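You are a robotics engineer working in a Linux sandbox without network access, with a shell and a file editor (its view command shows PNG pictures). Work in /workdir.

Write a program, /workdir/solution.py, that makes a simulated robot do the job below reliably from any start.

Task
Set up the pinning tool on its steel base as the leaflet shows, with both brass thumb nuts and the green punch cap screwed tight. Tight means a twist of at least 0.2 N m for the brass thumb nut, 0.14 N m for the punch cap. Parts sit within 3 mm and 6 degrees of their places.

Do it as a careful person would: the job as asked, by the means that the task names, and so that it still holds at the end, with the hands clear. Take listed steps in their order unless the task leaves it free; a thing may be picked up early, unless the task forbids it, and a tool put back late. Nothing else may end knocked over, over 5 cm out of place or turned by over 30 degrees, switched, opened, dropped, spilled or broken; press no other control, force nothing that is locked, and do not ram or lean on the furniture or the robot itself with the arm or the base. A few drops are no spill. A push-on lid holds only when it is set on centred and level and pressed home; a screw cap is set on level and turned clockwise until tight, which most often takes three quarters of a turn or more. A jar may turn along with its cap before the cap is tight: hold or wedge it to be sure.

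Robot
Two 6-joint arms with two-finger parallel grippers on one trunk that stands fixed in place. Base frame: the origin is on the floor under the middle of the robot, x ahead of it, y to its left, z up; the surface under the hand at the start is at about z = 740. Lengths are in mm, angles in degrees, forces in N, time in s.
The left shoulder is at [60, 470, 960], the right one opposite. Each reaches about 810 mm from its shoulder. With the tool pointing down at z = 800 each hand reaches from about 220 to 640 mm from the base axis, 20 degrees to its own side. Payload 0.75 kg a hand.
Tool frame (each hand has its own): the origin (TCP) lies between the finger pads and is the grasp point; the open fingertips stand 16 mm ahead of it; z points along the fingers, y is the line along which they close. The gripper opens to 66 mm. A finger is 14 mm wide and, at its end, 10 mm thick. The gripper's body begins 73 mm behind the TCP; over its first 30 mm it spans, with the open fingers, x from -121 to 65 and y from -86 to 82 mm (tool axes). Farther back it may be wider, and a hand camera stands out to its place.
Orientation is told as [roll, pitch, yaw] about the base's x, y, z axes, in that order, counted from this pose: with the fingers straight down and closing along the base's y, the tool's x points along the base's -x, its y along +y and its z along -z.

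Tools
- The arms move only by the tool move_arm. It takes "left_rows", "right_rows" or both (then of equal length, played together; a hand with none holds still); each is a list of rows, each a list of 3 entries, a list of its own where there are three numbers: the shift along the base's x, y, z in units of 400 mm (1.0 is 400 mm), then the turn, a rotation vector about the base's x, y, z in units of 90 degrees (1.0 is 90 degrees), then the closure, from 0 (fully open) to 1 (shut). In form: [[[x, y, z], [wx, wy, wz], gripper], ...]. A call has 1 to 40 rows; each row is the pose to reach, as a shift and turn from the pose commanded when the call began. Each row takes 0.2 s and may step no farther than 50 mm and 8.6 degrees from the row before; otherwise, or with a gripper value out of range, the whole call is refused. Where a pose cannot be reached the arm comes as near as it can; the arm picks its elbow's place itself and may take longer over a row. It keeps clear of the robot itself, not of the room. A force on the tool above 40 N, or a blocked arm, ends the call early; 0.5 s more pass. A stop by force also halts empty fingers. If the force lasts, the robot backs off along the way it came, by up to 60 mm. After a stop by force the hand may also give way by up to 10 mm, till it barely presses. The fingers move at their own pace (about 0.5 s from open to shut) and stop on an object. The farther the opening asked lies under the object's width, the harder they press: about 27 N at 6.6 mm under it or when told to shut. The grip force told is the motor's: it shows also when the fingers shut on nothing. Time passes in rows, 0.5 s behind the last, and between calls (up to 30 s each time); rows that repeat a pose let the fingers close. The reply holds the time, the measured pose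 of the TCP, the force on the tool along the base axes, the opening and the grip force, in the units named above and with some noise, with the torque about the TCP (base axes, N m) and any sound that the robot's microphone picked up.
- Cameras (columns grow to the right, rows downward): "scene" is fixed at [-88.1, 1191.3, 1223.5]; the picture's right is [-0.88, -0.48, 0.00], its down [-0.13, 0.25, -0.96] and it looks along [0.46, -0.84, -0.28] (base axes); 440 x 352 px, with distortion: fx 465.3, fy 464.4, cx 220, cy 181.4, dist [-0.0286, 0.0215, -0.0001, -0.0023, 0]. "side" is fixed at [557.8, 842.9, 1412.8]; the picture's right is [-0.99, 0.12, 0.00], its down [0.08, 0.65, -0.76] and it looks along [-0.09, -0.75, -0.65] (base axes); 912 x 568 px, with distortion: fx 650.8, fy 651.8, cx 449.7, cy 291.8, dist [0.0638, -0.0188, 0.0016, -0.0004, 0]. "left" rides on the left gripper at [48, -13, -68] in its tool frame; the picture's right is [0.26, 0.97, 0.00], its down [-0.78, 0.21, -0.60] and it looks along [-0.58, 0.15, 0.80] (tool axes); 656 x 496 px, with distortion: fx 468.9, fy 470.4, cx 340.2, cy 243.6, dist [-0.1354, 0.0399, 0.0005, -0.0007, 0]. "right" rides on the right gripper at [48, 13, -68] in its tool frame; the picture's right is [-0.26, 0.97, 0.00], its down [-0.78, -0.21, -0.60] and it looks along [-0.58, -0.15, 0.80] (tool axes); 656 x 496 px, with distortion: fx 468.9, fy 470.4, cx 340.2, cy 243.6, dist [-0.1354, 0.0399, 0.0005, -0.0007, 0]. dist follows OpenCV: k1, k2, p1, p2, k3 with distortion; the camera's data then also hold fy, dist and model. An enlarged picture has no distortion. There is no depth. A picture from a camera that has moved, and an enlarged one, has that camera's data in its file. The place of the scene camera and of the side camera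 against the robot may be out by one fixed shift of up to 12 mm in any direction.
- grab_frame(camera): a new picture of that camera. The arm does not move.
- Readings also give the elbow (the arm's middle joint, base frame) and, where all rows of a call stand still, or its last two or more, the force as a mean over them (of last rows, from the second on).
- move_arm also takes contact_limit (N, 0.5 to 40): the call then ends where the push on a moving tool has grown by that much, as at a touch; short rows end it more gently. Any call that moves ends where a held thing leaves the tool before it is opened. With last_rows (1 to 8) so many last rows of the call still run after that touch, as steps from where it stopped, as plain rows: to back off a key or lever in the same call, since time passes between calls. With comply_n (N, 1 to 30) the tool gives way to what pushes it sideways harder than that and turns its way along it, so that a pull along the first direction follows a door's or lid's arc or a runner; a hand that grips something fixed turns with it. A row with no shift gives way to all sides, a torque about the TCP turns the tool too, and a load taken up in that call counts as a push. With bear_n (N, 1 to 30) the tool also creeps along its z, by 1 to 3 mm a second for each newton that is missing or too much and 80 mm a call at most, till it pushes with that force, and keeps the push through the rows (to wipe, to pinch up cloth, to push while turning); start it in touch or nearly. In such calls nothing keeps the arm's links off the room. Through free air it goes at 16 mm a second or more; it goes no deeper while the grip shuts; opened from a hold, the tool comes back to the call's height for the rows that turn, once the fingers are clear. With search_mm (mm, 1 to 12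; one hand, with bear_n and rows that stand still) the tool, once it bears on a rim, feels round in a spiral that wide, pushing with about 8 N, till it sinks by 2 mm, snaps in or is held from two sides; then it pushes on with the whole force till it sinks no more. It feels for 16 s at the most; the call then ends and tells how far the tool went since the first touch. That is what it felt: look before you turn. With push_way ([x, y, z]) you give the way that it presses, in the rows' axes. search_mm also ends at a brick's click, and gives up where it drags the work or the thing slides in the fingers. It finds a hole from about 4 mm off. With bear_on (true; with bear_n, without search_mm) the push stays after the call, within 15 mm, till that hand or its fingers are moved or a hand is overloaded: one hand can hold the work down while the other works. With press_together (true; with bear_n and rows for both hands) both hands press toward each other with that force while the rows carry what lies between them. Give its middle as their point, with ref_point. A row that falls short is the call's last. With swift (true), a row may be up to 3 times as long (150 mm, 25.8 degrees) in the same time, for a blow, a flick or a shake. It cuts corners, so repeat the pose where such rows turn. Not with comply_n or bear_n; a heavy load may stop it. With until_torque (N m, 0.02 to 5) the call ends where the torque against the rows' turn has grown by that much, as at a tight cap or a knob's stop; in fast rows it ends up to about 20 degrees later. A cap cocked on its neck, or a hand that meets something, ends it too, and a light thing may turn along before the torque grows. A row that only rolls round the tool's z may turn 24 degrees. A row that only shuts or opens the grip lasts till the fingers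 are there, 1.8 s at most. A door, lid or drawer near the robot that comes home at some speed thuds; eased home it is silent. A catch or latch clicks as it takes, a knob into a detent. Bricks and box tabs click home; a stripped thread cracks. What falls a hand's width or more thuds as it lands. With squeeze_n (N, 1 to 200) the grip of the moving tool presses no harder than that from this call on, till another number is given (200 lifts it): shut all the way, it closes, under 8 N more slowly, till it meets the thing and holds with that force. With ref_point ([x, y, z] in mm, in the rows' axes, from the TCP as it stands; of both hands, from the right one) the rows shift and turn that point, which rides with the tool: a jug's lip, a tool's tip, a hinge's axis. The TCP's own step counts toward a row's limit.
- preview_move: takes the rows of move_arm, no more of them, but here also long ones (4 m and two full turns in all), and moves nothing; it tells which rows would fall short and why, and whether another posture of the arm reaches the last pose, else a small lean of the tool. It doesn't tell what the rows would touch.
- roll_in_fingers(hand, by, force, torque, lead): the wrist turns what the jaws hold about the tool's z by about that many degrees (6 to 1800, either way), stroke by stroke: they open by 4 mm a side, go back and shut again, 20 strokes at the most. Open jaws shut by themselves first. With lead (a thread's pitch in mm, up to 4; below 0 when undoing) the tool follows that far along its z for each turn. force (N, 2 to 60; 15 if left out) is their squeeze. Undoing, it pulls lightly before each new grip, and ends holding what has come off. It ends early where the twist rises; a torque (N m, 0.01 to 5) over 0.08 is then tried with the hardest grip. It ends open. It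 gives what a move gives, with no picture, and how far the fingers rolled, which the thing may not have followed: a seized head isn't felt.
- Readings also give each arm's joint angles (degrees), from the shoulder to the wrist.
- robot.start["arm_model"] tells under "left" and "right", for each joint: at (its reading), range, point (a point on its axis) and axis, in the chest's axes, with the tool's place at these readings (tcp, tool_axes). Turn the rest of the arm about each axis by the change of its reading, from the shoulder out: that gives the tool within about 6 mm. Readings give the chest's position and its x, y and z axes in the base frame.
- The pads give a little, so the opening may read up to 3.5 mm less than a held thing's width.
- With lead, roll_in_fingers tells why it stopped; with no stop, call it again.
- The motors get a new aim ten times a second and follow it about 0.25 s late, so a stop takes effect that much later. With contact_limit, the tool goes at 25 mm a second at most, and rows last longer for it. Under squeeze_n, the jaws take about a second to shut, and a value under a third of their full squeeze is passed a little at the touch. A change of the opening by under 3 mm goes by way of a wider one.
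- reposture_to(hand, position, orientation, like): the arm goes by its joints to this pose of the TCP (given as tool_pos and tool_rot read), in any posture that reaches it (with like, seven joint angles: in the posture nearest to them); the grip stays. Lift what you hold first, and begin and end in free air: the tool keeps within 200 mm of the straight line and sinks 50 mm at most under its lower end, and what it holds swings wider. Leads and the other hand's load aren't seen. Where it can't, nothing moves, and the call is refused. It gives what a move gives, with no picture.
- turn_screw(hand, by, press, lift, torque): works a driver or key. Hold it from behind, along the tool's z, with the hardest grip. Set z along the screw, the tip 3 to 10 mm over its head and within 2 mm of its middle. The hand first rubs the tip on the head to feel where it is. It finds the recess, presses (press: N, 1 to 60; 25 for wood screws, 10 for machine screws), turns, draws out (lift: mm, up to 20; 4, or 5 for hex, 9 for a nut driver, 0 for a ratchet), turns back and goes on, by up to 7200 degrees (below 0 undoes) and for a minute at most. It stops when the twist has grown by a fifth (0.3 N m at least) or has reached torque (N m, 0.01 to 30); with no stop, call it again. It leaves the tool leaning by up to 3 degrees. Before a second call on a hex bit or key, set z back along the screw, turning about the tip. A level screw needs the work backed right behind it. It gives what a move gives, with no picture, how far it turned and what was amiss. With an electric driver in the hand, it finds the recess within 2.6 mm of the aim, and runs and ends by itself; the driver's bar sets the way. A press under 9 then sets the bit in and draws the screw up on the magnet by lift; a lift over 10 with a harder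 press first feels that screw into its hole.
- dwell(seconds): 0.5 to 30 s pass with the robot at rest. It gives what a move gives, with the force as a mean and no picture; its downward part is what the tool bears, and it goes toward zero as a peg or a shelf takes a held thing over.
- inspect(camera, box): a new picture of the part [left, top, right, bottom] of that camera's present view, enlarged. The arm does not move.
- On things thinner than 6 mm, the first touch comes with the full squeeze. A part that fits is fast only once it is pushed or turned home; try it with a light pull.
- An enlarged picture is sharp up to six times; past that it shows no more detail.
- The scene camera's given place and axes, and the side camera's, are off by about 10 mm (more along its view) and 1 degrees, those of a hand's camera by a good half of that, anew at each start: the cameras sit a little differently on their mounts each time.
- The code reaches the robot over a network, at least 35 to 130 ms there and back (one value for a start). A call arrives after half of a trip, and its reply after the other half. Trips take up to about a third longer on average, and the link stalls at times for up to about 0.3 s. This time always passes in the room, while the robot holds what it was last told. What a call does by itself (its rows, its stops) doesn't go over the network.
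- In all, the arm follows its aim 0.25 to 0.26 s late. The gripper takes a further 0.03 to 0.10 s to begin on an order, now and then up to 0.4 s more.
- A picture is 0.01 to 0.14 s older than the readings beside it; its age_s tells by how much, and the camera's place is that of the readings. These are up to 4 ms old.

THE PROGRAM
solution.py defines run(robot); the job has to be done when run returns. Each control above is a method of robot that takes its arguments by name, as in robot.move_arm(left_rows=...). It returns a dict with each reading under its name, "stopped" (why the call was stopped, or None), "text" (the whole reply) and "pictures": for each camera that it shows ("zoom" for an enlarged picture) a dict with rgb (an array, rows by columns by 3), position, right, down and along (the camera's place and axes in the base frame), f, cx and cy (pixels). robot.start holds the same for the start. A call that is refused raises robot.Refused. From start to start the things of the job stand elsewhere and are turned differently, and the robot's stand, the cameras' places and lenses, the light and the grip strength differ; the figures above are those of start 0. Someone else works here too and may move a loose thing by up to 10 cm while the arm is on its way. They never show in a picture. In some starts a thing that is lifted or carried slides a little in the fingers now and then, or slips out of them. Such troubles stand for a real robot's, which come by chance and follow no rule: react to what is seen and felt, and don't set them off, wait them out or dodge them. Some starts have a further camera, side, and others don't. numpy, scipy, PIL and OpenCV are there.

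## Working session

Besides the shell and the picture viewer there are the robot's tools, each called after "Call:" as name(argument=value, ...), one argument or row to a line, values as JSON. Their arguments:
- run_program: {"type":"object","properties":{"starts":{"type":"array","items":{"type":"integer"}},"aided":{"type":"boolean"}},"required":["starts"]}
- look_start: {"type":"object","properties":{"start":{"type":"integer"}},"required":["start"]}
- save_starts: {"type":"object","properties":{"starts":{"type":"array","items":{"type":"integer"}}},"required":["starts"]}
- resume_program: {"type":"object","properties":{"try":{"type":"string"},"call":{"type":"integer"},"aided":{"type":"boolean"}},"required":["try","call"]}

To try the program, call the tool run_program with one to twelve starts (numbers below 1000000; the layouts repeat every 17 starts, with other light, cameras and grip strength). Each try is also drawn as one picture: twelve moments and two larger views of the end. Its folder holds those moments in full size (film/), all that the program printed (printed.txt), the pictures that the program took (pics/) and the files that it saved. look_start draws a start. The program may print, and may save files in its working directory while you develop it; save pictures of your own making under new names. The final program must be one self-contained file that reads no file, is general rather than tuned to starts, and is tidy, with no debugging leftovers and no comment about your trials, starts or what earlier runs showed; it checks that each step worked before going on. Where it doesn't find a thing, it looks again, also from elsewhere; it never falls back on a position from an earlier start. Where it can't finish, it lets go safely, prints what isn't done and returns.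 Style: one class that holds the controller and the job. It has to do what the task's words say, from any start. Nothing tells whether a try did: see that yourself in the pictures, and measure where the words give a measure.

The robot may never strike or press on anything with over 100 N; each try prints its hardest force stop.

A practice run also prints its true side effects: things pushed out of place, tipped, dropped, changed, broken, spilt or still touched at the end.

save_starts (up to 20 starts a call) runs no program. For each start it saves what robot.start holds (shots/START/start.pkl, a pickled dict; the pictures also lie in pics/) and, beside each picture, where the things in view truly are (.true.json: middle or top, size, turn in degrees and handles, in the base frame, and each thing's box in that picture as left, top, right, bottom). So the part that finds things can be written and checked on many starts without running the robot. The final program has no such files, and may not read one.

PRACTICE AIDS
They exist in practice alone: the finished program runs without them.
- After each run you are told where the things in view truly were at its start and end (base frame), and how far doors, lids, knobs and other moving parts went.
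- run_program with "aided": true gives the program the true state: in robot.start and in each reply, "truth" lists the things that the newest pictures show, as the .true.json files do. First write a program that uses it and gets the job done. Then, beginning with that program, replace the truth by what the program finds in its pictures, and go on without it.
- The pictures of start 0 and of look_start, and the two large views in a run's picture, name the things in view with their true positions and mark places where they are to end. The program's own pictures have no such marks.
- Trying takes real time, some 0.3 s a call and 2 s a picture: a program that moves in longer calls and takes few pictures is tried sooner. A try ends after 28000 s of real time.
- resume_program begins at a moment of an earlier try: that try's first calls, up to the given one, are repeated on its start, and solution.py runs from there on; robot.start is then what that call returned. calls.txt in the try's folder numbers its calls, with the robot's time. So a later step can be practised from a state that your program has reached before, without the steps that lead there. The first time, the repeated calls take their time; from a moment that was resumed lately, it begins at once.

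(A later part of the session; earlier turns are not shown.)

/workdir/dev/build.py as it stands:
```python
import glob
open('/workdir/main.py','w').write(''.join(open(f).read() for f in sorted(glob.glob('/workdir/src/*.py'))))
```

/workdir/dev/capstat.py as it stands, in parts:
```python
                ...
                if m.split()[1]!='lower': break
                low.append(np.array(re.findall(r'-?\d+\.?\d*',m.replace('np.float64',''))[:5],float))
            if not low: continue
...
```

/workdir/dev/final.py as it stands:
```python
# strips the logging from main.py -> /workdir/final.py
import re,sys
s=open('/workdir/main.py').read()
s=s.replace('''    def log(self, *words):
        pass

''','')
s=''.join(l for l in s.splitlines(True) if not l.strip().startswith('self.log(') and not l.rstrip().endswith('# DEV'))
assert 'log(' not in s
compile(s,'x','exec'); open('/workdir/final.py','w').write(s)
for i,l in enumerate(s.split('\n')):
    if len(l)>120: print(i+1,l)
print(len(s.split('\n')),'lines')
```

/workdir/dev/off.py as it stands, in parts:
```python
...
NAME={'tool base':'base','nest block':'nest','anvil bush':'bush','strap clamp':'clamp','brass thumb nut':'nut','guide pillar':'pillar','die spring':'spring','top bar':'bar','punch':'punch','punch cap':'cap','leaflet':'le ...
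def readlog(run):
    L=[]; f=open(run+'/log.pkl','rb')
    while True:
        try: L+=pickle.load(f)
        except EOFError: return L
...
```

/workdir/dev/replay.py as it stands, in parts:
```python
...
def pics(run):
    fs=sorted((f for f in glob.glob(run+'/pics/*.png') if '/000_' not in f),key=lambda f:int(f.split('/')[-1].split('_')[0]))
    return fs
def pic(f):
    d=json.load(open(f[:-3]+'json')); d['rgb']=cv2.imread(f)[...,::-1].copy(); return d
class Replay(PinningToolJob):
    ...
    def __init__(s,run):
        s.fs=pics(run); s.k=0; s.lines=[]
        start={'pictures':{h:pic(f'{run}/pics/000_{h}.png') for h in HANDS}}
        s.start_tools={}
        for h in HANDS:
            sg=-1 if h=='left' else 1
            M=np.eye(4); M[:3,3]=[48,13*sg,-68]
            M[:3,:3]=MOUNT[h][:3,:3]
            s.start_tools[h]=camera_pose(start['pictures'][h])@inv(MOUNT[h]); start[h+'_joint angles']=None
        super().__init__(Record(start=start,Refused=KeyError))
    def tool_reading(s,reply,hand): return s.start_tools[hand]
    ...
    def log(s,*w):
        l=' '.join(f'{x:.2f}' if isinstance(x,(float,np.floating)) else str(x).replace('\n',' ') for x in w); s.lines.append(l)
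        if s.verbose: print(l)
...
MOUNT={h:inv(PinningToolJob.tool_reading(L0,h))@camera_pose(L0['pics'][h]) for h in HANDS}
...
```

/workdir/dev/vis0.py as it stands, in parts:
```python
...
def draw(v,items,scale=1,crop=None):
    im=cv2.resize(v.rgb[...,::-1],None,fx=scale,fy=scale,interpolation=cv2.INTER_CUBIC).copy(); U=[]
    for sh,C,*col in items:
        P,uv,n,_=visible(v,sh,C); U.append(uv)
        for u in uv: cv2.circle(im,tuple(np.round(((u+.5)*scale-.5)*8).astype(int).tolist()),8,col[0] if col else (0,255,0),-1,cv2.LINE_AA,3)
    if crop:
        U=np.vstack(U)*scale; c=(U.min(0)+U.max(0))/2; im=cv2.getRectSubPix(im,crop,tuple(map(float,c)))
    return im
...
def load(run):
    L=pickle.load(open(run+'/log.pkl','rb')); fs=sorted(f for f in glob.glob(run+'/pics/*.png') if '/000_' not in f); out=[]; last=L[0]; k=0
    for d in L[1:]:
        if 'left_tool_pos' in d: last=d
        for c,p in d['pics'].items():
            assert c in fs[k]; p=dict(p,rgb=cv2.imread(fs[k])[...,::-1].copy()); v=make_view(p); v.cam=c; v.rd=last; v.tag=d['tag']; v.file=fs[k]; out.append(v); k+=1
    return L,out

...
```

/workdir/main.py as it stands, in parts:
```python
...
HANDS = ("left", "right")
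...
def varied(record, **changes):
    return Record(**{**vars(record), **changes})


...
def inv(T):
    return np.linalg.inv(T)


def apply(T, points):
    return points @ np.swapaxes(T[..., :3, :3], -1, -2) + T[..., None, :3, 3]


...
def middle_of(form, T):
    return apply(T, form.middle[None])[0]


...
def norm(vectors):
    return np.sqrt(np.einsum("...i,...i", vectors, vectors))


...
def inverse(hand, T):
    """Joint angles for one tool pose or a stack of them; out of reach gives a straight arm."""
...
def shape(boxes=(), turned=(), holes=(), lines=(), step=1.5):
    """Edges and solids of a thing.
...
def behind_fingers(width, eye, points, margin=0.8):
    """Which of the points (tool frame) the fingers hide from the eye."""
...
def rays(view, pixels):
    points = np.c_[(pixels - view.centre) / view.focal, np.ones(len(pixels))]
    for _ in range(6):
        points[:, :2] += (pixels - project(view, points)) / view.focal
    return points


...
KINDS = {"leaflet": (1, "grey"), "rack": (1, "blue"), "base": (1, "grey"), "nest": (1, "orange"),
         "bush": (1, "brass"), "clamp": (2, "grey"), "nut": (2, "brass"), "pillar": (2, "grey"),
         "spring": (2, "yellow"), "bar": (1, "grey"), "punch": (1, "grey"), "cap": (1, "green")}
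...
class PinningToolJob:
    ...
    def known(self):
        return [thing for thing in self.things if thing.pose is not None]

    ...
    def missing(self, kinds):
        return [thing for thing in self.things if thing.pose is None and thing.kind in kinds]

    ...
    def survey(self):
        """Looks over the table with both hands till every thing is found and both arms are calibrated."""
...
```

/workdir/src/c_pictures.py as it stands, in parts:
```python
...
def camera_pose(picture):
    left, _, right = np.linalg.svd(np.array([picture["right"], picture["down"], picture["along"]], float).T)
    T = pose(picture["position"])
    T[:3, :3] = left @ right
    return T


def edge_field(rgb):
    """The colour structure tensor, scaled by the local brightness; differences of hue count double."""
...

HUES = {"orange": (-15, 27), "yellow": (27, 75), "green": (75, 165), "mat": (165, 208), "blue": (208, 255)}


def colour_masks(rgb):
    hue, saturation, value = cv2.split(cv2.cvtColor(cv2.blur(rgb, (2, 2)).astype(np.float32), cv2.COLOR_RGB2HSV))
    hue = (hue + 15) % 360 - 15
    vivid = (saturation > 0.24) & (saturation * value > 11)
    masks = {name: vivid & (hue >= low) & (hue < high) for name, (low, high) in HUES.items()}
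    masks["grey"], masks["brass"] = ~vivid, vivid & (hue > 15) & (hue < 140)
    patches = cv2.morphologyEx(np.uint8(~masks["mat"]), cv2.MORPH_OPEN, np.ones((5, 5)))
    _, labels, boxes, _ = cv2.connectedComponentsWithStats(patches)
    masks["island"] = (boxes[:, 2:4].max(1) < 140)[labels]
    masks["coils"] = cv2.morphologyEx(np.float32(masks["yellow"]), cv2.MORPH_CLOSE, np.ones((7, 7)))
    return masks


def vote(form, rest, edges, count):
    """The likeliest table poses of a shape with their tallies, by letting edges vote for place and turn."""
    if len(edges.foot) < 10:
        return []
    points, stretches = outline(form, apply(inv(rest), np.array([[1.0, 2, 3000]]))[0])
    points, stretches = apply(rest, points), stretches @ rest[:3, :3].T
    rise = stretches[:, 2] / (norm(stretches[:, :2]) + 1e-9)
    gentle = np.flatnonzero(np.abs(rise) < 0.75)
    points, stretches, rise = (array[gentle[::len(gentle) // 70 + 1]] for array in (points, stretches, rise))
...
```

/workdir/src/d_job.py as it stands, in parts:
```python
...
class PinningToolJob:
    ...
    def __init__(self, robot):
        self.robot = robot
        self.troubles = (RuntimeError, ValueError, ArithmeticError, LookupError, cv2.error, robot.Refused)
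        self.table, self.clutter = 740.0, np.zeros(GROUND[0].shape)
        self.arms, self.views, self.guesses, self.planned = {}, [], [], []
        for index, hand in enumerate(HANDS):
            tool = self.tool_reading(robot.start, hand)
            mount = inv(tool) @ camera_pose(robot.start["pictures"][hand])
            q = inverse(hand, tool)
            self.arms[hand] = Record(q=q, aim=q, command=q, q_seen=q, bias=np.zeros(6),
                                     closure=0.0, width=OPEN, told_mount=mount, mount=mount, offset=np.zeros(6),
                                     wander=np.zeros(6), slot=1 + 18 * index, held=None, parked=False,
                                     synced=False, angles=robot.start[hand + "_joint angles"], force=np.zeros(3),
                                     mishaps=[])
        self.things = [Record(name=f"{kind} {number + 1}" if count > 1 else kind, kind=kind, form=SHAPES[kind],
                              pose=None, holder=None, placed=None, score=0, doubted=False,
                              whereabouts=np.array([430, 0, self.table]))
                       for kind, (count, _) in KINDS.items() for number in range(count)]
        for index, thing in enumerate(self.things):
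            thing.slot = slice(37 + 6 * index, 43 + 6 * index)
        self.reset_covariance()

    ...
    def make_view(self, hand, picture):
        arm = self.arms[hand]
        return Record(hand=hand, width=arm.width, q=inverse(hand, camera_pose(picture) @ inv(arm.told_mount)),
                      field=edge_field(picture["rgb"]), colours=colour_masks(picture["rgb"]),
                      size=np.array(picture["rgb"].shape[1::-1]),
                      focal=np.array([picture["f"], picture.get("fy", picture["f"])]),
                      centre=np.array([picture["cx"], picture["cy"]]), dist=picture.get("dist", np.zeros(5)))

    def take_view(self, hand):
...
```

```bash
cd /workdir/dev; cat > wb.py <<'E'
from replay import *
runs=[r for r in sorted(glob.glob('/workdir/runs/0[23]*_start*')) if glob.glob(r+'/pics/005_left.png') or glob.glob(r+'/pics/00[3-6]_left.png')]
seen={}; R=[]
for r in runs: seen[r.split('start')[1]]=r
for r in seen.values():
    try: j=Replay(r)
    except Exception as e: continue
    fs=pics(r)
    for h in HANDS:
        own=[f for f in fs if h in f.split('/')[-1]][:7]
        if len(own)<7: continue
        fin=[];mat=[];wh=[]
        for f in [f'{r}/pics/000_{h}.png']+own:
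            p=pic(f); rgb=cv2.blur(p['rgb'].astype(np.float32),(9,9))
            v=Record(focal=np.array([p['f'],p['fy']]),centre=np.array([p['cx'],p['cy']]),dist=p['dist'])
            px=np.mgrid[8:650:12,8:490:12].reshape(2,-1).T
            M=MOUNT[h]; m=behind_fingers(66,M[:3,3],apply(M,rays(v,px.astype(float))*300),-1.5)
            c=rgb[px[:,1],px[:,0]]
            fin.append(np.median(c[m]/c[m][:,1:2],0)); val=np.median(c[m][:,1])
            o=c[~behind_fingers(66,M[:3,3],apply(M,rays(v,px.astype(float))*300),4)]
            mat.append(o[(o[:,0]<.8*o[:,1])]); wh.append(o[(o.min(1)>120)&(o.max(1)<245)&(o.min(1)>.6*o.max(1))])
        mat=np.vstack(mat); wh=np.vstack(wh); fin=np.array(fin)
        R.append((r.split('/')[-1],h,*fin[0,[0,2]],*np.median(fin[1:],0)[[0,2]],*fin[1:].std(0)[[0,2]],*np.median(wh/wh[:,1:2],0)[[0,2]],*np.median(mat/mat[:,1:2],0)[[0,2]],val,m.sum()))
pickle.dump(R,open('wb.pkl','wb'))
A=np.array([x[2:] for x in R]); print(len(R))
print('cols: start r b | survey r b | std r b | white r b | mat r b | val n')
o=np.argsort(A[:,2]/A[:,3])
for i in list(o[:8])+list(o[len(o)//2-1:len(o)//2+2])+list(o[-6:]): print(R[i][:2],A[i])
print('mean',A.mean(0)); print('std',A.std(0))
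for name,a in (('start',A[:,0:2]),('survey',A[:,2:4])):
    d=A[:,6:8]/a; print(name,'white after',d.mean(0),d.std(0),d.min(0),d.max(0)); d=A[:,8:10]/a; print(name,'mat after',d.mean(0),d.std(0),d.min(0),d.max(0))
print('raw white',A[:,6:8].min(0),A[:,6:8].max(0))
E
time python3 wb.py
```

```text
220
cols: start r b | survey r b | std r b | white r b | mat r b | val n
('036_start151', 'right') [  0.79   1.22   0.81   1.2    0.02   0.     0.86   1.11   0.56   1.25  34.65 399.  ]
('029_start72', 'right') [  0.96   1.13   0.97   1.12   0.01   0.01   0.98   1.07   0.62   1.2   40.48 399.  ]
('028_start63', 'left') [  0.96   1.12   0.96   1.1    0.01   0.01   0.98   1.05   0.63   1.18  35.21 417.  ]
('030_start87', 'right') [  1.03   1.14   1.01   1.14   0.01   0.01   1.     1.07   0.63   1.2   27.17 399.  ]
('029_start78', 'left') [  1.     1.11   0.99   1.11   0.01   0.01   1.02   1.06   0.64   1.18  26.9  417.  ]
('033_start117', 'right') [  0.98   1.1    0.99   1.11   0.01   0.01   0.99   1.05   0.63   1.19  36.75 399.  ]
('028_start61', 'right') [  1.01   1.14   1.     1.12   0.01   0.01   1.     1.07   0.63   1.2   33.69 399.  ]
('030_start87', 'left') [  1.02   1.15   1.     1.12   0.01   0.01   1.03   1.08   0.66   1.18  30.79 417.  ]
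('030_start91', 'right') [  1.08   1.03   1.09   1.03   0.01   0.     1.07   1.01   0.67   1.11  39.74 399.  ]
('033_start114', 'left') [  1.09   1.02   1.07   1.01   0.01   0.01   1.06   1.     0.67   1.09  35.38 417.  ]
('027_start39', 'left') [  1.05   1.     1.04   0.99   0.01   0.01   1.04   0.98   0.66   1.06  38.64 417.  ]
('027_start45', 'left') [  1.12   0.92   1.12   0.91   0.03   0.02   1.08   0.95   0.68   1.    24.02 417.  ]
('033_start107', 'right') [  1.22   0.92   1.18   0.93   0.02   0.01   1.14   0.94   0.7    1.02  33.12 399.  ]
('034_start118', 'left') [  1.2    0.91   1.17   0.91   0.02   0.     1.15   0.92   0.7    1.    22.84 417.  ]
('027_start45', 'right') [  1.23   0.93   1.21   0.94   0.02   0.01   1.14   0.94   0.71   1.02  35.53 399.  ]
('035_start134', 'right') [  1.19   0.93   1.2    0.92   0.03   0.     1.11   0.96   0.72   1.    39.6  399.  ]
('029_start73', 'right') [  1.34   0.9    1.33   0.89   0.02   0.01   1.12   0.93   0.74   0.98  41.02 399.  ]
mean [  1.1    1.03   1.08   1.03   0.01   0.01   1.07   1.01   0.67   1.11  31.83 408.  ]
std [0.06 0.05 0.05 0.04 0.   0.   0.04 0.03 0.02 0.04 6.2  9.  ]
start white after [0.97 0.98] [0.03 0.02] [0.8  0.91] [1.09 1.05]
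start mat after [0.61 1.07] [0.02 0.01] [0.55 1.02] [0.71 1.12]
survey white after [0.98 0.98] [0.03 0.02] [0.79 0.93] [1.06 1.05]
survey mat after [0.62 1.08] [0.02 0.01] [0.55 1.04] [0.69 1.11]
raw white [0.84 0.92] [1.15 1.13]
real	0m58.288s
user	0m53.299s
sys	0m2.278s
```

```bash
cd /workdir; cp -r src src_v2; python3 - <<'E'
import re
p='src/c_pictures.py'; s=open(p).read()
old='''HUES = {"orange": (-15, 27), "yellow": (27, 75), "green": (75, 165), "mat": (165, 208), "blue": (208, 255)}


def colour_masks(rgb):
    hue, saturation, value = cv2.split(cv2.cvtColor(cv2.blur(rgb, (2, 2)).astype(np.float32), cv2.COLOR_RGB2HSV))
'''
new='''HUES = {"orange": (-15, 27), "yellow": (27, 75), "green": (75, 165), "mat": (165, 208), "blue": (208, 255)}
# The colour of the fingers in a camera without a cast, and the offset that makes pixel values scale with a gain.
FINGER_TINT, TOE = np.array([1.09, 1, 1.03]), 14


def lens(picture):
    return Record(size=np.array(picture["rgb"].shape[1::-1]), centre=np.array([picture["cx"], picture["cy"]]),
                  focal=np.array([picture["f"], picture.get("fy", picture["f"])]),
                  dist=picture.get("dist", np.zeros(5)))


def white_balance(picture, mount, width):
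    """The gains that undo a hand camera's colour cast, from the colour in which it shows the fingers."""
    view = lens(picture)
    pixels = np.mgrid[8:view.size[0]:12, 8:view.size[1]:12].reshape(2, -1).T
    columns, rows = pixels[behind_fingers(width, mount[:3, 3], apply(mount, 300 * rays(view, pixels)), -1.5)].T
    colours = cv2.blur(np.float32(picture["rgb"]), (9, 9))[rows, columns]
    return np.median((colours[:, 1:2] * FINGER_TINT + TOE) / (colours + TOE), 0)


def colour_masks(rgb, gains):
    balanced = np.float32(np.clip((cv2.blur(np.float32(rgb), (2, 2)) + TOE) * gains - TOE, 0, 255))
    hue, saturation, value = cv2.split(cv2.cvtColor(balanced, cv2.COLOR_RGB2HSV))
'''
assert old in s; open(p,'w').write(s.replace(old,new))
p='src/d_job.py'; s=open(p).read()
old='''        return Record(hand=hand, width=arm.width, q=inverse(hand, camera_pose(picture) @ inv(arm.told_mount)),
                      field=edge_field(picture["rgb"]), colours=colour_masks(picture["rgb"]),
                      size=np.array(picture["rgb"].shape[1::-1]),
                      focal=np.array([picture["f"], picture.get("fy", picture["f"])]),
                      centre=np.array([picture["cx"], picture["cy"]]), dist=picture.get("dist", np.zeros(5)))
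'''
new='''        return varied(lens(picture), hand=hand, width=arm.width,
                      q=inverse(hand, camera_pose(picture) @ inv(arm.told_mount)),
                      field=edge_field(picture["rgb"]), colours=colour_masks(picture["rgb"], arm.gains))
'''
assert old in s; s=s.replace(old,new)
old='''            tool = self.tool_reading(robot.start, hand)
            mount = inv(tool) @ camera_pose(robot.start["pictures"][hand])
            q = inverse(hand, tool)
'''
new='''            tool, picture = self.tool_reading(robot.start, hand), robot.start["pictures"][hand]
            q, mount = inverse(hand, tool), inv(tool) @ camera_pose(picture)
'''
assert old in s; s=s.replace(old,new)
old='''                                     mishaps=[])'''
new='''                                     mishaps=[], gains=white_balance(picture, mount, robot.start[hand + "_width"]))'''
assert old in s; s=s.replace(old,new)
open(p,'w').write(s)
p='dev/replay.py'; s=open(p).read()
s=s.replace("start[h+'_joint angles']=None","start[h+'_joint angles']=None; start[h+'_width']=66.")
open(p,'w').write(s)
E
grep -n "colour_masks\|colours\[" src/*.py | cut -c1-150; python3 dev/build.py; cd dev; cat > cams.py <<'E'
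from replay import *
R=[]
for r,h,*_ in pickle.load(open('wb.pkl','rb'))+[(f'036_start{k}',h) for k in ()for h in HANDS]:
    r='/workdir/runs/'+r; own=[f for f in pics(r) if h in f.split('/')[-1]]
    g=white_balance(pic(f'{r}/pics/000_{h}.png'),MOUNT[h],66.); V=[]
    for f in (own[0],own[4],own[6]):
        p=pic(f); im=p['rgb'].astype(np.float32); m=colour_masks(p['rgb'],g)['mat']; m=cv2.erode(np.uint8(m),np.ones((9,9)))>0
        gr=im[...,1]; noise=np.median(np.abs(gr-cv2.GaussianBlur(gr,(0,0),2))[m])*1.48
        a=np.hypot(*np.gradient(cv2.GaussianBlur(gr,(0,0),.5))); b=np.hypot(*np.gradient(cv2.GaussianBlur(gr,(0,0),2.))); e=b>np.percentile(b,98.5)
        V.append((np.median(gr[m]),noise,np.percentile((a/np.maximum(b,1e-3))[e],75),m.mean()))
    R.append((r.split('/')[-1],h,*np.mean(V,0),g[0],g[2]))
A=np.array([x[2:] for x in R])
for k,n in enumerate(('bright','noise','sharp','matshare','gain r','gain b')):
    o=np.argsort(A[:,k]); print(n,np.percentile(A[:,k],[5,50,95]),'low',[(R[i][0][4:],R[i][1][0],round(A[i,k],2)) for i in o[:3]],'high',[(R[i][0][4:],R[i][1][0],round(A[i,k],2)) for i in o[-3:]])
E
(python3 cams.py | sed 's/np.float64//g' > cams.txt &) ; time python3 replay.py 036_start151 | cut -c1-160 | awk '!s[$0]++' | head -50; sleep 25; cat cams.txt
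```

```text
src/c_pictures.py:132:            quality = on_rim(view.colours["coils"], line.pixels, line.normals, offsets, quality)
src/c_pictures.py:179:    return np.median((colours[:, 1:2] * FINGER_TINT + TOE) / (colours + TOE), 0)
src/c_pictures.py:182:def colour_masks(rgb, gains):
src/d_job.py:223:                      field=edge_field(picture["rgb"]), colours=colour_masks(picture["rgb"], arm.gains))
src/e_find.py:53:        return view.colours[KINDS[kind][1]][inner[:, 1], inner[:, 0]].mean() / MIRRORING.get(kind, 1)
src/e_find.py:133:            mat = cv2.blur(view.colours["mat"].astype(np.float32), (5, 5)) > 0.9
src/e_find.py:155:        self.views += [varied(view, field=None, colours={"mat": view.colours["mat"]}) for view in views]
mount 0.96
mount 0.94
find rack [523.63 203.06] 0.84 0.93 6
find base [323.28  53.4 ] 0.80 0.99 6
find spring [370.51 302.63] 0.92 0.91 3
find cap [443.13 213.  ] 0.91 0.89 6
find spring [585.02 228.51] 0.90 1.00 3
find bush [619.44 312.84] 0.88 0.96 4
find clamp [ 483.49 -106.1 ] 0.85 0.92 6
find clamp [495.45  -9.14] 0.82 0.89 6
find nut [442.93  56.94] 0.81 0.85 6
find nut [389.33 192.64] 0.78 0.97 6
find punch [530.23  57.74] 0.72 0.80 6
survey [] [array([-0.43,  0.  , -0.16, -1.31, -1.03,  0.04]), array([-1.75, -0.09, -0.02,  1.56,  3.7 ,  0.15])]
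leaflet [736. -14. 840.]
rack [526. 202. 753.]
base [324.  52. 768.]
nest [ 336. -194.  746.]
bush [621. 312. 752.]
clamp 1 [ 484. -107.  745.]
clamp 2 [496. -10. 745.]
nut 1 [444.  56. 748.]
nut 2 [390. 192. 748.]
pillar 1 [525. 144. 789.]
pillar 2 [527. 260. 789.]
spring 1 [372. 302. 760.]
spring 2 [586. 228. 760.]
bar [ 540. -301.  752.]
punch [552.  59. 746.]
cap [444. 213. 758.]
real	0m27.667s
user	0m25.007s
sys	0m2.109s
```

```bash
cd /workdir/dev; sleep 20; cat cams.txt; cat > regress.py <<'E'
import replay
from replay import *
plain=replay.pic
def degrade(mode):
    def f(path):
        d=plain(path); im=d['rgb'].astype(np.float32); right='right' in path.split('/')[-1]
        rng=np.random.default_rng(1)
        if mode=='blue': im=(im+14)*[.8,1,1.15]-14
        if mode=='warm': im=(im+14)*[1.2,1,.85]-14
        if mode=='green': im=(im+14)*[.88,1,.88]-14
        if mode=='pink': im=(im+14)*[1.13,1,1.13]-14
        if mode=='dark': im=(im+14)*.62-14
        if mode=='bright': im=(im+14)*1.45-14
        if mode=='blur': im=cv2.GaussianBlur(im,(0,0),1.1)
        if mode=='grain': im=im+rng.normal(0,5,im.shape)
        d['rgb']=np.clip(im,0,255).round().astype(np.uint8); return d
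    return f
Replay.verbose=False
for item in sys.argv[1:]:
    run,_,mode=item.partition(':'); replay.pic=degrade(mode); r='/workdir/runs/'+run; t0=time.time()
    j=Replay(r); note=''; fs=j.fs
    real=j.take_view
    def take(hand):
        if j.k>=16: raise StopIteration('second round')
        return real(hand)
    j.take_view=take
    try: j.survey()
    except StopIteration as e: note=str(e)
    except RuntimeError as e: note=str(e)
    worst=None
    if glob.glob(r+'/log.pkl'):
        T={}
        for d in readlog(r)[:36]:
            for t in d.get('truth',[]):
                if t['name'] in NAME: T.setdefault(NAME[t['name']],[]).append(t['centre'][:2])
        E={t.name:min((np.array(T[t.kind])-middle_of(t.form,t.pose)[:2]),key=norm) for t in j.known() if t.kind in T and t.kind!='leaflet'}
        m=np.median(list(E.values()),0) if E else 0; worst=max(((round(float(norm(e-m)),1),k) for k,e in E.items()),default=None)
    finds=[l.split() for l in j.lines if l.startswith('find')]
    print(item,'missing',[t.name for t in j.missing(KINDS)],note,'worst',worst,'mount',[l[6:] for l in j.lines if l.startswith('mount')],'min score',min([float(f[-3]) for f in finds],default=0),'min colour',min([float(f[-2]) for f in finds],default=0),round(time.time()-t0),flush=True)
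E
export OMP_NUM_THREADS=1
(timeout 540 python3 regress.py 029_start73 029_start72 028_start63 030_start87 027_start45 $(cd ../runs; ls -d 034_start*) > r1.txt 2>&1 &)
timeout 540 python3 regress.py 035_start134:blue 035_start135:warm 035_start136:green 035_start137:pink 035_start138:dark 035_start139:bright 035_start140:blur 035_start141:grain 035_start130:dark 035_start131:bright 035_start132:blur 035_start133:grain > r2.txt 2>&1; sleep 30; cat r1.txt r2.txt
```

```text
bright [ 78.98  97.33 114.68] low [('start103', 'r', (67.67)), ('start126', 'l', (74.0)), ('start139', 'r', (75.0))] high [('start8', 'l', (130.67)), ('start137', 'l', (133.67)), ('start78', 'r', (154.33))]
noise [0.82 0.9  1.  ] low [('start139', 'r', (0.8)), ('start103', 'r', (0.81)), ('start118', 'r', (0.81))] high [('start122', 'l', (1.08)), ('start8', 'l', (1.11)), ('start78', 'r', (1.38))]
sharp [1.87 2.27 2.62] low [('start72', 'l', (1.75)), ('start150', 'l', (1.78)), ('start139', 'r', (1.81))] high [('start119', 'l', (2.67)), ('start77', 'r', (2.68)), ('start133', 'l', (2.71))]
matshare [0.3  0.36 0.42] low [('start45', 'l', (0.24)), ('start88', 'l', (0.26)), ('start125', 'l', (0.27))] high [('start45', 'r', (0.45)), ('start151', 'l', (0.46)), ('start117', 'l', (0.47))]
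gain r [0.94 0.99 1.05] low [('start73', 'r', (0.86)), ('start45', 'r', (0.92)), ('start49', 'l', (0.92))] high [('start63', 'l', (1.1)), ('start72', 'r', (1.1)), ('start151', 'r', (1.24))]
gain b [0.95 1.   1.05] low [('start151', 'r', (0.89)), ('start67', 'r', (0.93)), ('start87', 'r', (0.93))] high [('start107', 'r', (1.08)), ('start45', 'l', (1.08)), ('start73', 'r', (1.11))]
029_start73 missing []  worst (1.6, 'clamp 2') mount ['0.95', '0.95'] min score 0.82 min colour 0.56 23
029_start72 missing ['spring 2'] second round worst (1.5, 'cap') mount ['0.94', '0.91'] min score 0.58 min colour 0.8 29
028_start63 missing ['spring 2'] second round worst None mount ['0.91', '0.95'] min score 0.57 min colour 0.74 30
030_start87 missing []  worst (1.2, 'clamp 2') mount ['0.95', '0.96'] min score 0.76 min colour 0.74 34
027_start45 missing []  worst (2.4, 'nut 2') mount ['0.92', '0.95'] min score 0.64 min colour 0.76 24
034_start118 missing ['nut 2'] second round worst (6.0, 'nest') mount ['0.95', '0.89'] min score 0.76 min colour 0.9 43
034_start119 missing []  worst (2.0, 'spring 1') mount ['0.96', '0.94'] min score 0.74 min colour 0.66 27
034_start120 missing ['spring 2'] second round worst (6.6, 'clamp 1') mount ['0.93', '0.93'] min score 0.6 min colour 0.79 34
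034_start121 missing []  worst (1.4, 'spring 2') mount ['0.95', '0.95'] min score 0.67 min colour 0.78 36
034_start122 missing ['bush'] second round worst (1.1, 'cap') mount ['0.95', '0.94'] min score 0.74 min colour 0.81 38
034_start123 missing ['spring 2'] second round worst (1.1, 'cap') mount ['0.95', '0.94'] min score 0.75 min colour 0.83 33
034_start124 missing []  worst (1.7, 'clamp 1') mount ['0.93', '0.95'] min score 0.77 min colour 0.71 27
034_start125 missing []  worst (3.0, 'clamp 1') mount ['0.92', '0.93'] min score 0.44 min colour 0.47 38
034_start126 missing []  worst (1.4, 'clamp 2') mount ['0.94', '0.93'] min score 0.73 min colour 0.84 33
034_start127 missing []  worst (2.3, 'clamp 1') mount ['0.93', '0.93'] min score 0.63 min colour 0.69 26
035_start134:blue missing []  worst (7.8, 'bar') mount ['0.97', '0.93'] min score 0.73 min colour 0.83 29
035_start135:warm missing []  worst (7.0, 'nest') mount ['0.92', '0.90'] min score 0.67 min colour 0.8 27
035_start136:green missing []  worst (2.1, 'spring 1') mount ['0.95', '0.94'] min score 0.44 min colour 0.54 32
035_start137:pink missing ['bush', 'clamp 2', 'nut 2', 'spring 1', 'spring 2', 'punch', 'cap'] second round worst (5.9, 'pillar 2') mount ['0.90', '0.95'] min score 0.43 min colour 0.41 64
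035_start138:dark missing []  worst (1.2, 'clamp 1') mount ['0.97', '0.95'] min score 0.8 min colour 0.66 36
035_start139:bright missing ['bush'] second round worst (1.2, 'cap') mount ['0.96', '0.89'] min score 0.76 min colour 0.72 34
035_start140:blur missing ['spring 2', 'punch'] second round worst (1.4, 'cap') mount ['0.89', '0.92'] min score 0.43 min colour 0.82 53
035_start141:grain missing []  worst (1.6, 'clamp 1') mount ['0.94', '0.92'] min score 0.77 min colour 0.64 42
035_start130:dark missing ['spring 2'] second round worst (2.0, 'bar') mount ['0.91', '0.95'] min score 0.62 min colour 0.78 33
035_start131:bright missing ['spring 2'] second round worst (4.0, 'punch') mount ['0.92', '0.93'] min score 0.57 min colour 0.72 27
035_start132:blur missing []  worst (0.9, 'nut 1') mount ['0.95', '0.91'] min score 0.64 min colour 0.81 37
035_start133:grain missing []  worst (6.2, 'bar') mount ['0.96', '0.92'] min score 0.74 min colour 0.75 37
```

```bash
cd /workdir/dev; export OMP_NUM_THREADS=1; for r in 029_start72 028_start63 034_start118 034_start120 034_start122 034_start123 035_start130 035_start131 035_start137 035_start139 035_start140; do echo "$r $(grep -m1 ' survey ' ../runs/$r/log.txt | cut -c1-40)"; done
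cat > one.py <<'E'
import sys; sys.argv,args=sys.argv[:1],sys.argv[1:]
from regress import *
run,_,mode=args[0].partition(':'); replay.pic=degrade(mode); j=Replay('/workdir/runs/'+run); j.verbose=True
print([a.gains for a in j.arms.values()])
real=j.take_view
def take(hand):
    if j.k>=16: raise StopIteration('second round')
    return real(hand)
j.take_view=take
fl=j.find_landmark
def f2(v):
    r=fl(v); print('landmark',r,[(t.name,middle_of(t.form,t.pose).round()) for t in j.known()]); return r
j.find_landmark=f2
try: j.survey()
except StopIteration: pass
print([(t.name,middle_of(t.form,t.pose).round()) for t in j.known()], [np.degrees(a.offset) for a in j.arms.values()])
ims=[]
for v in [j.all[k] for k in (3,4,5,6)]:
    a=draw(j,v); m=np.zeros_like(a)
    for n,c in dict(mat=(120,120,0),grey=(128,128,128),blue=(255,0,0),orange=(0,100,255),yellow=(0,255,255),green=(0,255,0)).items(): m[v.colours[n]]=c
    ims.append(cv2.resize(np.vstack([a,m]),None,fx=.6,fy=.6,interpolation=cv2.INTER_AREA))
cv2.imwrite(args[1],np.hstack(ims))
E
(python3 one.py 035_start137 m1.png > o1.txt 2>&1 &); python3 one.py 035_start137:pink m2.png > o2.txt 2>&1; sed 's/array//g' o1.txt | cut -c1-300 | awk '!s[$0]++' | head -24; echo; sed 's/array//g' o2.txt | cut -c1-420 | awk '!s[$0]++' | head -24
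```

```text
029_start72 69 survey [] [array([ 0.34,  0.  , -0.2 
028_start63 
034_start118 69 survey [] [array([-0.87, -0.06,  0.04
034_start120 69 survey [] [array([-2.44,  0.48, -0.66
034_start122 69 survey [] [array([ 0.21, -0.15,  0.54
034_start123 69 survey [] [array([ 0.31,  0.07, -0.38
035_start130 69 survey [] [array([-0.85, -0.04, -0.09
035_start131 69 survey [] [array([-0.6 , -0.32, -0.02
035_start137 69 survey [] [array([-2.45,  0.35, -0.46
035_start139 69 survey [] [array([ 0.17, -0.1 ,  0.56
035_start140 69 survey [] [array([ 0.33, -0.01, -0.26
[([1.02, 1.  , 1.01]), ([0.98, 1.  , 1.01])]
mount 0.90
landmark True [('bar', ([589., -92., 752.]))]
mount 0.95
landmark True [('base', ([447., 151., 768.])), ('bar', ([ 564., -113.,  752.]))]
find nest [416.86 -64.9 ] 0.74 0.90 6
find rack [577.83 355.19] 0.73 0.96 6
doubted base 0.27 0.86 1428.62
doubted rack 0.28 0.50 714.28
find spring [482.15 416.88] 0.87 1.00 1
find clamp [ 447.17 -184.12] 0.83 0.94 6
find nut [493.18 -23.16] 0.77 0.95 5
find cap [325.66 382.02] 0.56 0.81 2
find bush [612.96 337.86] 0.55 0.74 3
find nut [390.81 364.87] 0.52 0.78 2
find punch [483.01 302.45] 0.52 0.67 6
find clamp [313.68 172.79] 0.49 0.73 5
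find clamp [313.68 172.8 ] 0.49 0.73 5
find bush [325.45 374.47] 0.46 0.82 2
find nut [318.93 377.56] 0.43 0.92 2
doubted rack 0.24 0.62 1041.36
doubted rack 0.24 0.52 750.98
find spring [482.81 417.14] 0.87 1.00 1
find cap [326.15 383.63] 0.66 0.90 2

[([0.91, 1.  , 0.89]), ([0.87, 1.  , 0.9 ])]
mount 0.90
landmark True [('bar', ([586., -91., 752.]))]
mount 0.95
landmark True [('base', ([447., 150., 768.])), ('bar', ([ 564., -114.,  752.]))]
find nest [417.5 -66.5] 0.72 0.82 6
find rack [579.15 353.86] 0.71 0.94 6
doubted base 0.26 0.86 1424.41
doubted rack 0.28 0.49 701.93
doubted nest 0.29 1.00 638.91
doubted nest 0.26 0.65 609.79
doubted rack 0.23 0.60 434.28
find spring [479.9  413.97] 0.85 1.00 1
find clamp [ 445.26 -181.21] 0.83 0.94 6
find nut [489.19 -19.44] 0.70 0.91 5
find cap [323.8  375.72] 0.55 0.75 2
find bush [624.05 323.81] 0.50 0.41 3
find punch [475.74 303.86] 0.43 0.62 6
doubted base 0.24 0.65 755.90
doubted base 0.28 0.53 613.54
doubted rack 0.29 0.78 1243.60
doubted base 0.22 0.85 1429.27
doubted rack 0.05 0.49 697.54
doubted nest 0.24 1.00 642.29grep: ../runs/028_start63/log.txt: No such file or directory
```

View /workdir/dev/m2.png

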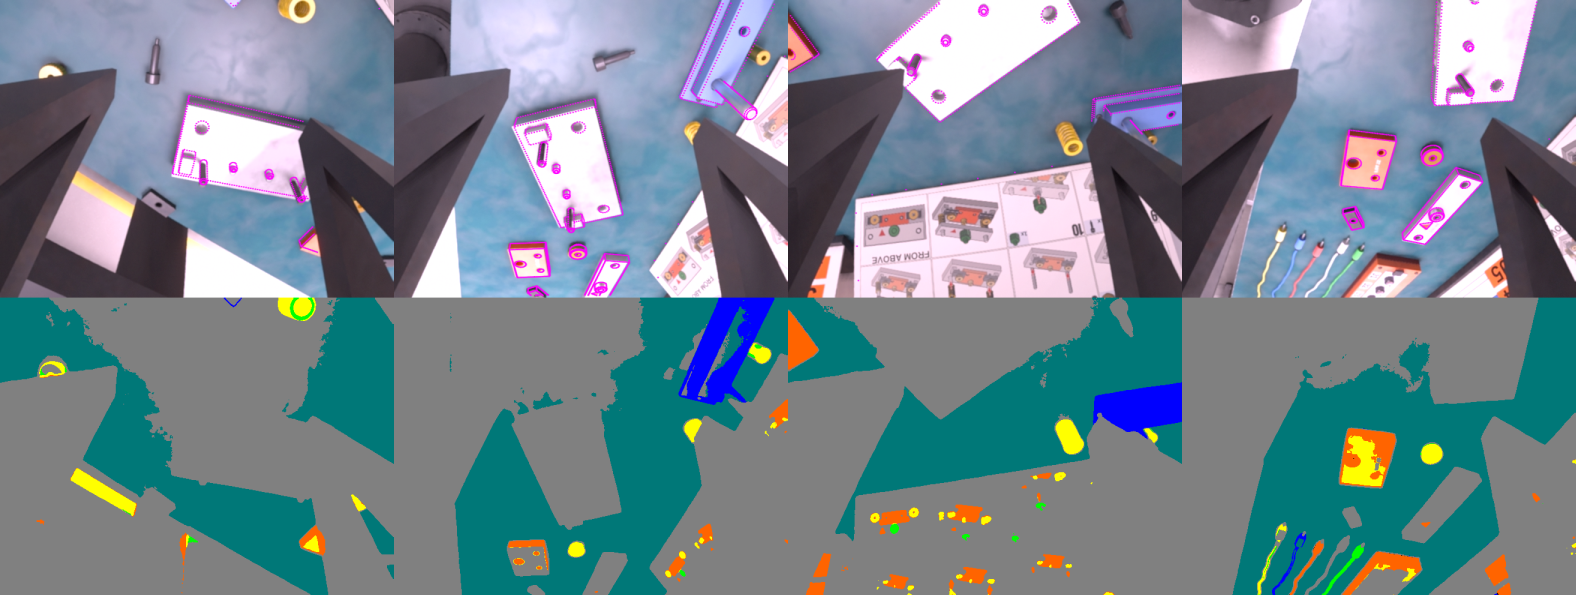

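```bash
cd /workdir/dev; export OMP_NUM_THREADS=1; sed -i 's/if j.k>=16: raise/if j.k>=int(os.environ.get("NV",16)): raise/; s/^import replay/import replay,os/' regress.py
(NV=32 timeout 500 python3 regress.py 035_start137 034_start120 034_start118 034_start122 029_start72 035_start131:bright > r1.txt 2>&1 &)
NV=32 timeout 500 python3 regress.py 035_start137:pink 035_start140:blur 035_start130:dark 035_start139:bright 034_start123 > r2.txt 2>&1; sleep 45; cat r1.txt r2.txt; grep -m1 -B60 ' survey ' ../runs/035_start137/log.txt | grep -c doubted
```

```text
035_start137 missing []  worst (6.7, 'clamp 1') mount ['0.90', '0.95'] min score 0.43 min colour 0.67 67
034_start120 missing []  worst (6.8, 'clamp 1') mount ['0.93', '0.93'] min score 0.6 min colour 0.79 52
034_start118 missing []  worst (5.5, 'nest') mount ['0.95', '0.89'] min score 0.76 min colour 0.9 47
034_start122 missing []  worst (0.7, 'punch') mount ['0.95', '0.94'] min score 0.74 min colour 0.81 44
029_start72 missing []  worst (1.4, 'cap') mount ['0.94', '0.91'] min score 0.58 min colour 0.8 43
035_start131:bright missing []  worst (5.9, 'punch') mount ['0.92', '0.93'] min score 0.57 min colour 0.72 51
035_start137:pink missing []  worst (6.5, 'clamp 1') mount ['0.90', '0.95'] min score 0.43 min colour 0.41 95
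035_start140:blur missing ['punch']  worst (0.9, 'cap') mount ['0.89', '0.92'] min score 0.43 min colour 0.81 71
035_start130:dark missing []  worst (2.3, 'bar') mount ['0.91', '0.95'] min score 0.62 min colour 0.78 44
035_start139:bright missing []  worst (1.1, 'cap') mount ['0.96', '0.89'] min score 0.76 min colour 0.72 43
034_start123 missing []  worst (1.5, 'cap') mount ['0.95', '0.94'] min score 0.75 min colour 0.83 53
3
```

```bash
cd /workdir; python3 dev/build.py; python3 dev/final.py; diff dev/final_v2.py final.py; awk 'length>120' final.py | wc -l; python3 -m pyflakes final.py 2>&1 | head -3; cp final.py dev/final_v3.py; cp final.py solution.py
```

```text
2051 lines
485a486,487
> # The colour of the fingers in a camera without a cast, and the offset that makes pixel values scale with a gain.
> FINGER_TINT, TOE = np.array([1.09, 1, 1.03]), 14
488,489c490,507
< def colour_masks(rgb):
<     hue, saturation, value = cv2.split(cv2.cvtColor(cv2.blur(rgb, (2, 2)).astype(np.float32), cv2.COLOR_RGB2HSV))
---
> def lens(picture):
>     return Record(size=np.array(picture["rgb"].shape[1::-1]), centre=np.array([picture["cx"], picture["cy"]]),
>                   focal=np.array([picture["f"], picture.get("fy", picture["f"])]),
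>                   dist=picture.get("dist", np.zeros(5)))
> 
> 
> def white_balance(picture, mount, width):
>     """The gains that undo a hand camera's colour cast, from the colour in which it shows the fingers."""
>     view = lens(picture)
>     pixels = np.mgrid[8:view.size[0]:12, 8:view.size[1]:12].reshape(2, -1).T
>     columns, rows = pixels[behind_fingers(width, mount[:3, 3], apply(mount, 300 * rays(view, pixels)), -1.5)].T
>     colours = cv2.blur(np.float32(picture["rgb"]), (9, 9))[rows, columns]
>     return np.median((colours[:, 1:2] * FINGER_TINT + TOE) / (colours + TOE), 0)
> 
> 
> def colour_masks(rgb, gains):
>     balanced = np.float32(np.clip((cv2.blur(np.float32(rgb), (2, 2)) + TOE) * gains - TOE, 0, 255))
>     hue, saturation, value = cv2.split(cv2.cvtColor(balanced, cv2.COLOR_RGB2HSV))
640,642c658,659
<             tool = self.tool_reading(robot.start, hand)
<             mount = inv(tool) @ camera_pose(robot.start["pictures"][hand])
<             q = inverse(hand, tool)
---
>             tool, picture = self.tool_reading(robot.start, hand), robot.start["pictures"][hand]
>             q, mount = inverse(hand, tool), inv(tool) @ camera_pose(picture)
647c664
<                                      mishaps=[])
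---
>                                      mishaps=[], gains=white_balance(picture, mount, robot.start[hand + "_width"]))
759,763c776,778
<         return Record(hand=hand, width=arm.width, q=inverse(hand, camera_pose(picture) @ inv(arm.told_mount)),
<                       field=edge_field(picture["rgb"]), colours=colour_masks(picture["rgb"]),
<                       size=np.array(picture["rgb"].shape[1::-1]),
<                       focal=np.array([picture["f"], picture.get("fy", picture["f"])]),
<                       centre=np.array([picture["cx"], picture["cy"]]), dist=picture.get("dist", np.zeros(5)))
---
>         return varied(lens(picture), hand=hand, width=arm.width,
>                       q=inverse(hand, camera_pose(picture) @ inv(arm.told_mount)),
>                       field=edge_field(picture["rgb"]), colours=colour_masks(picture["rgb"], arm.gains))
0
python3.13: No module named pyflakes
```

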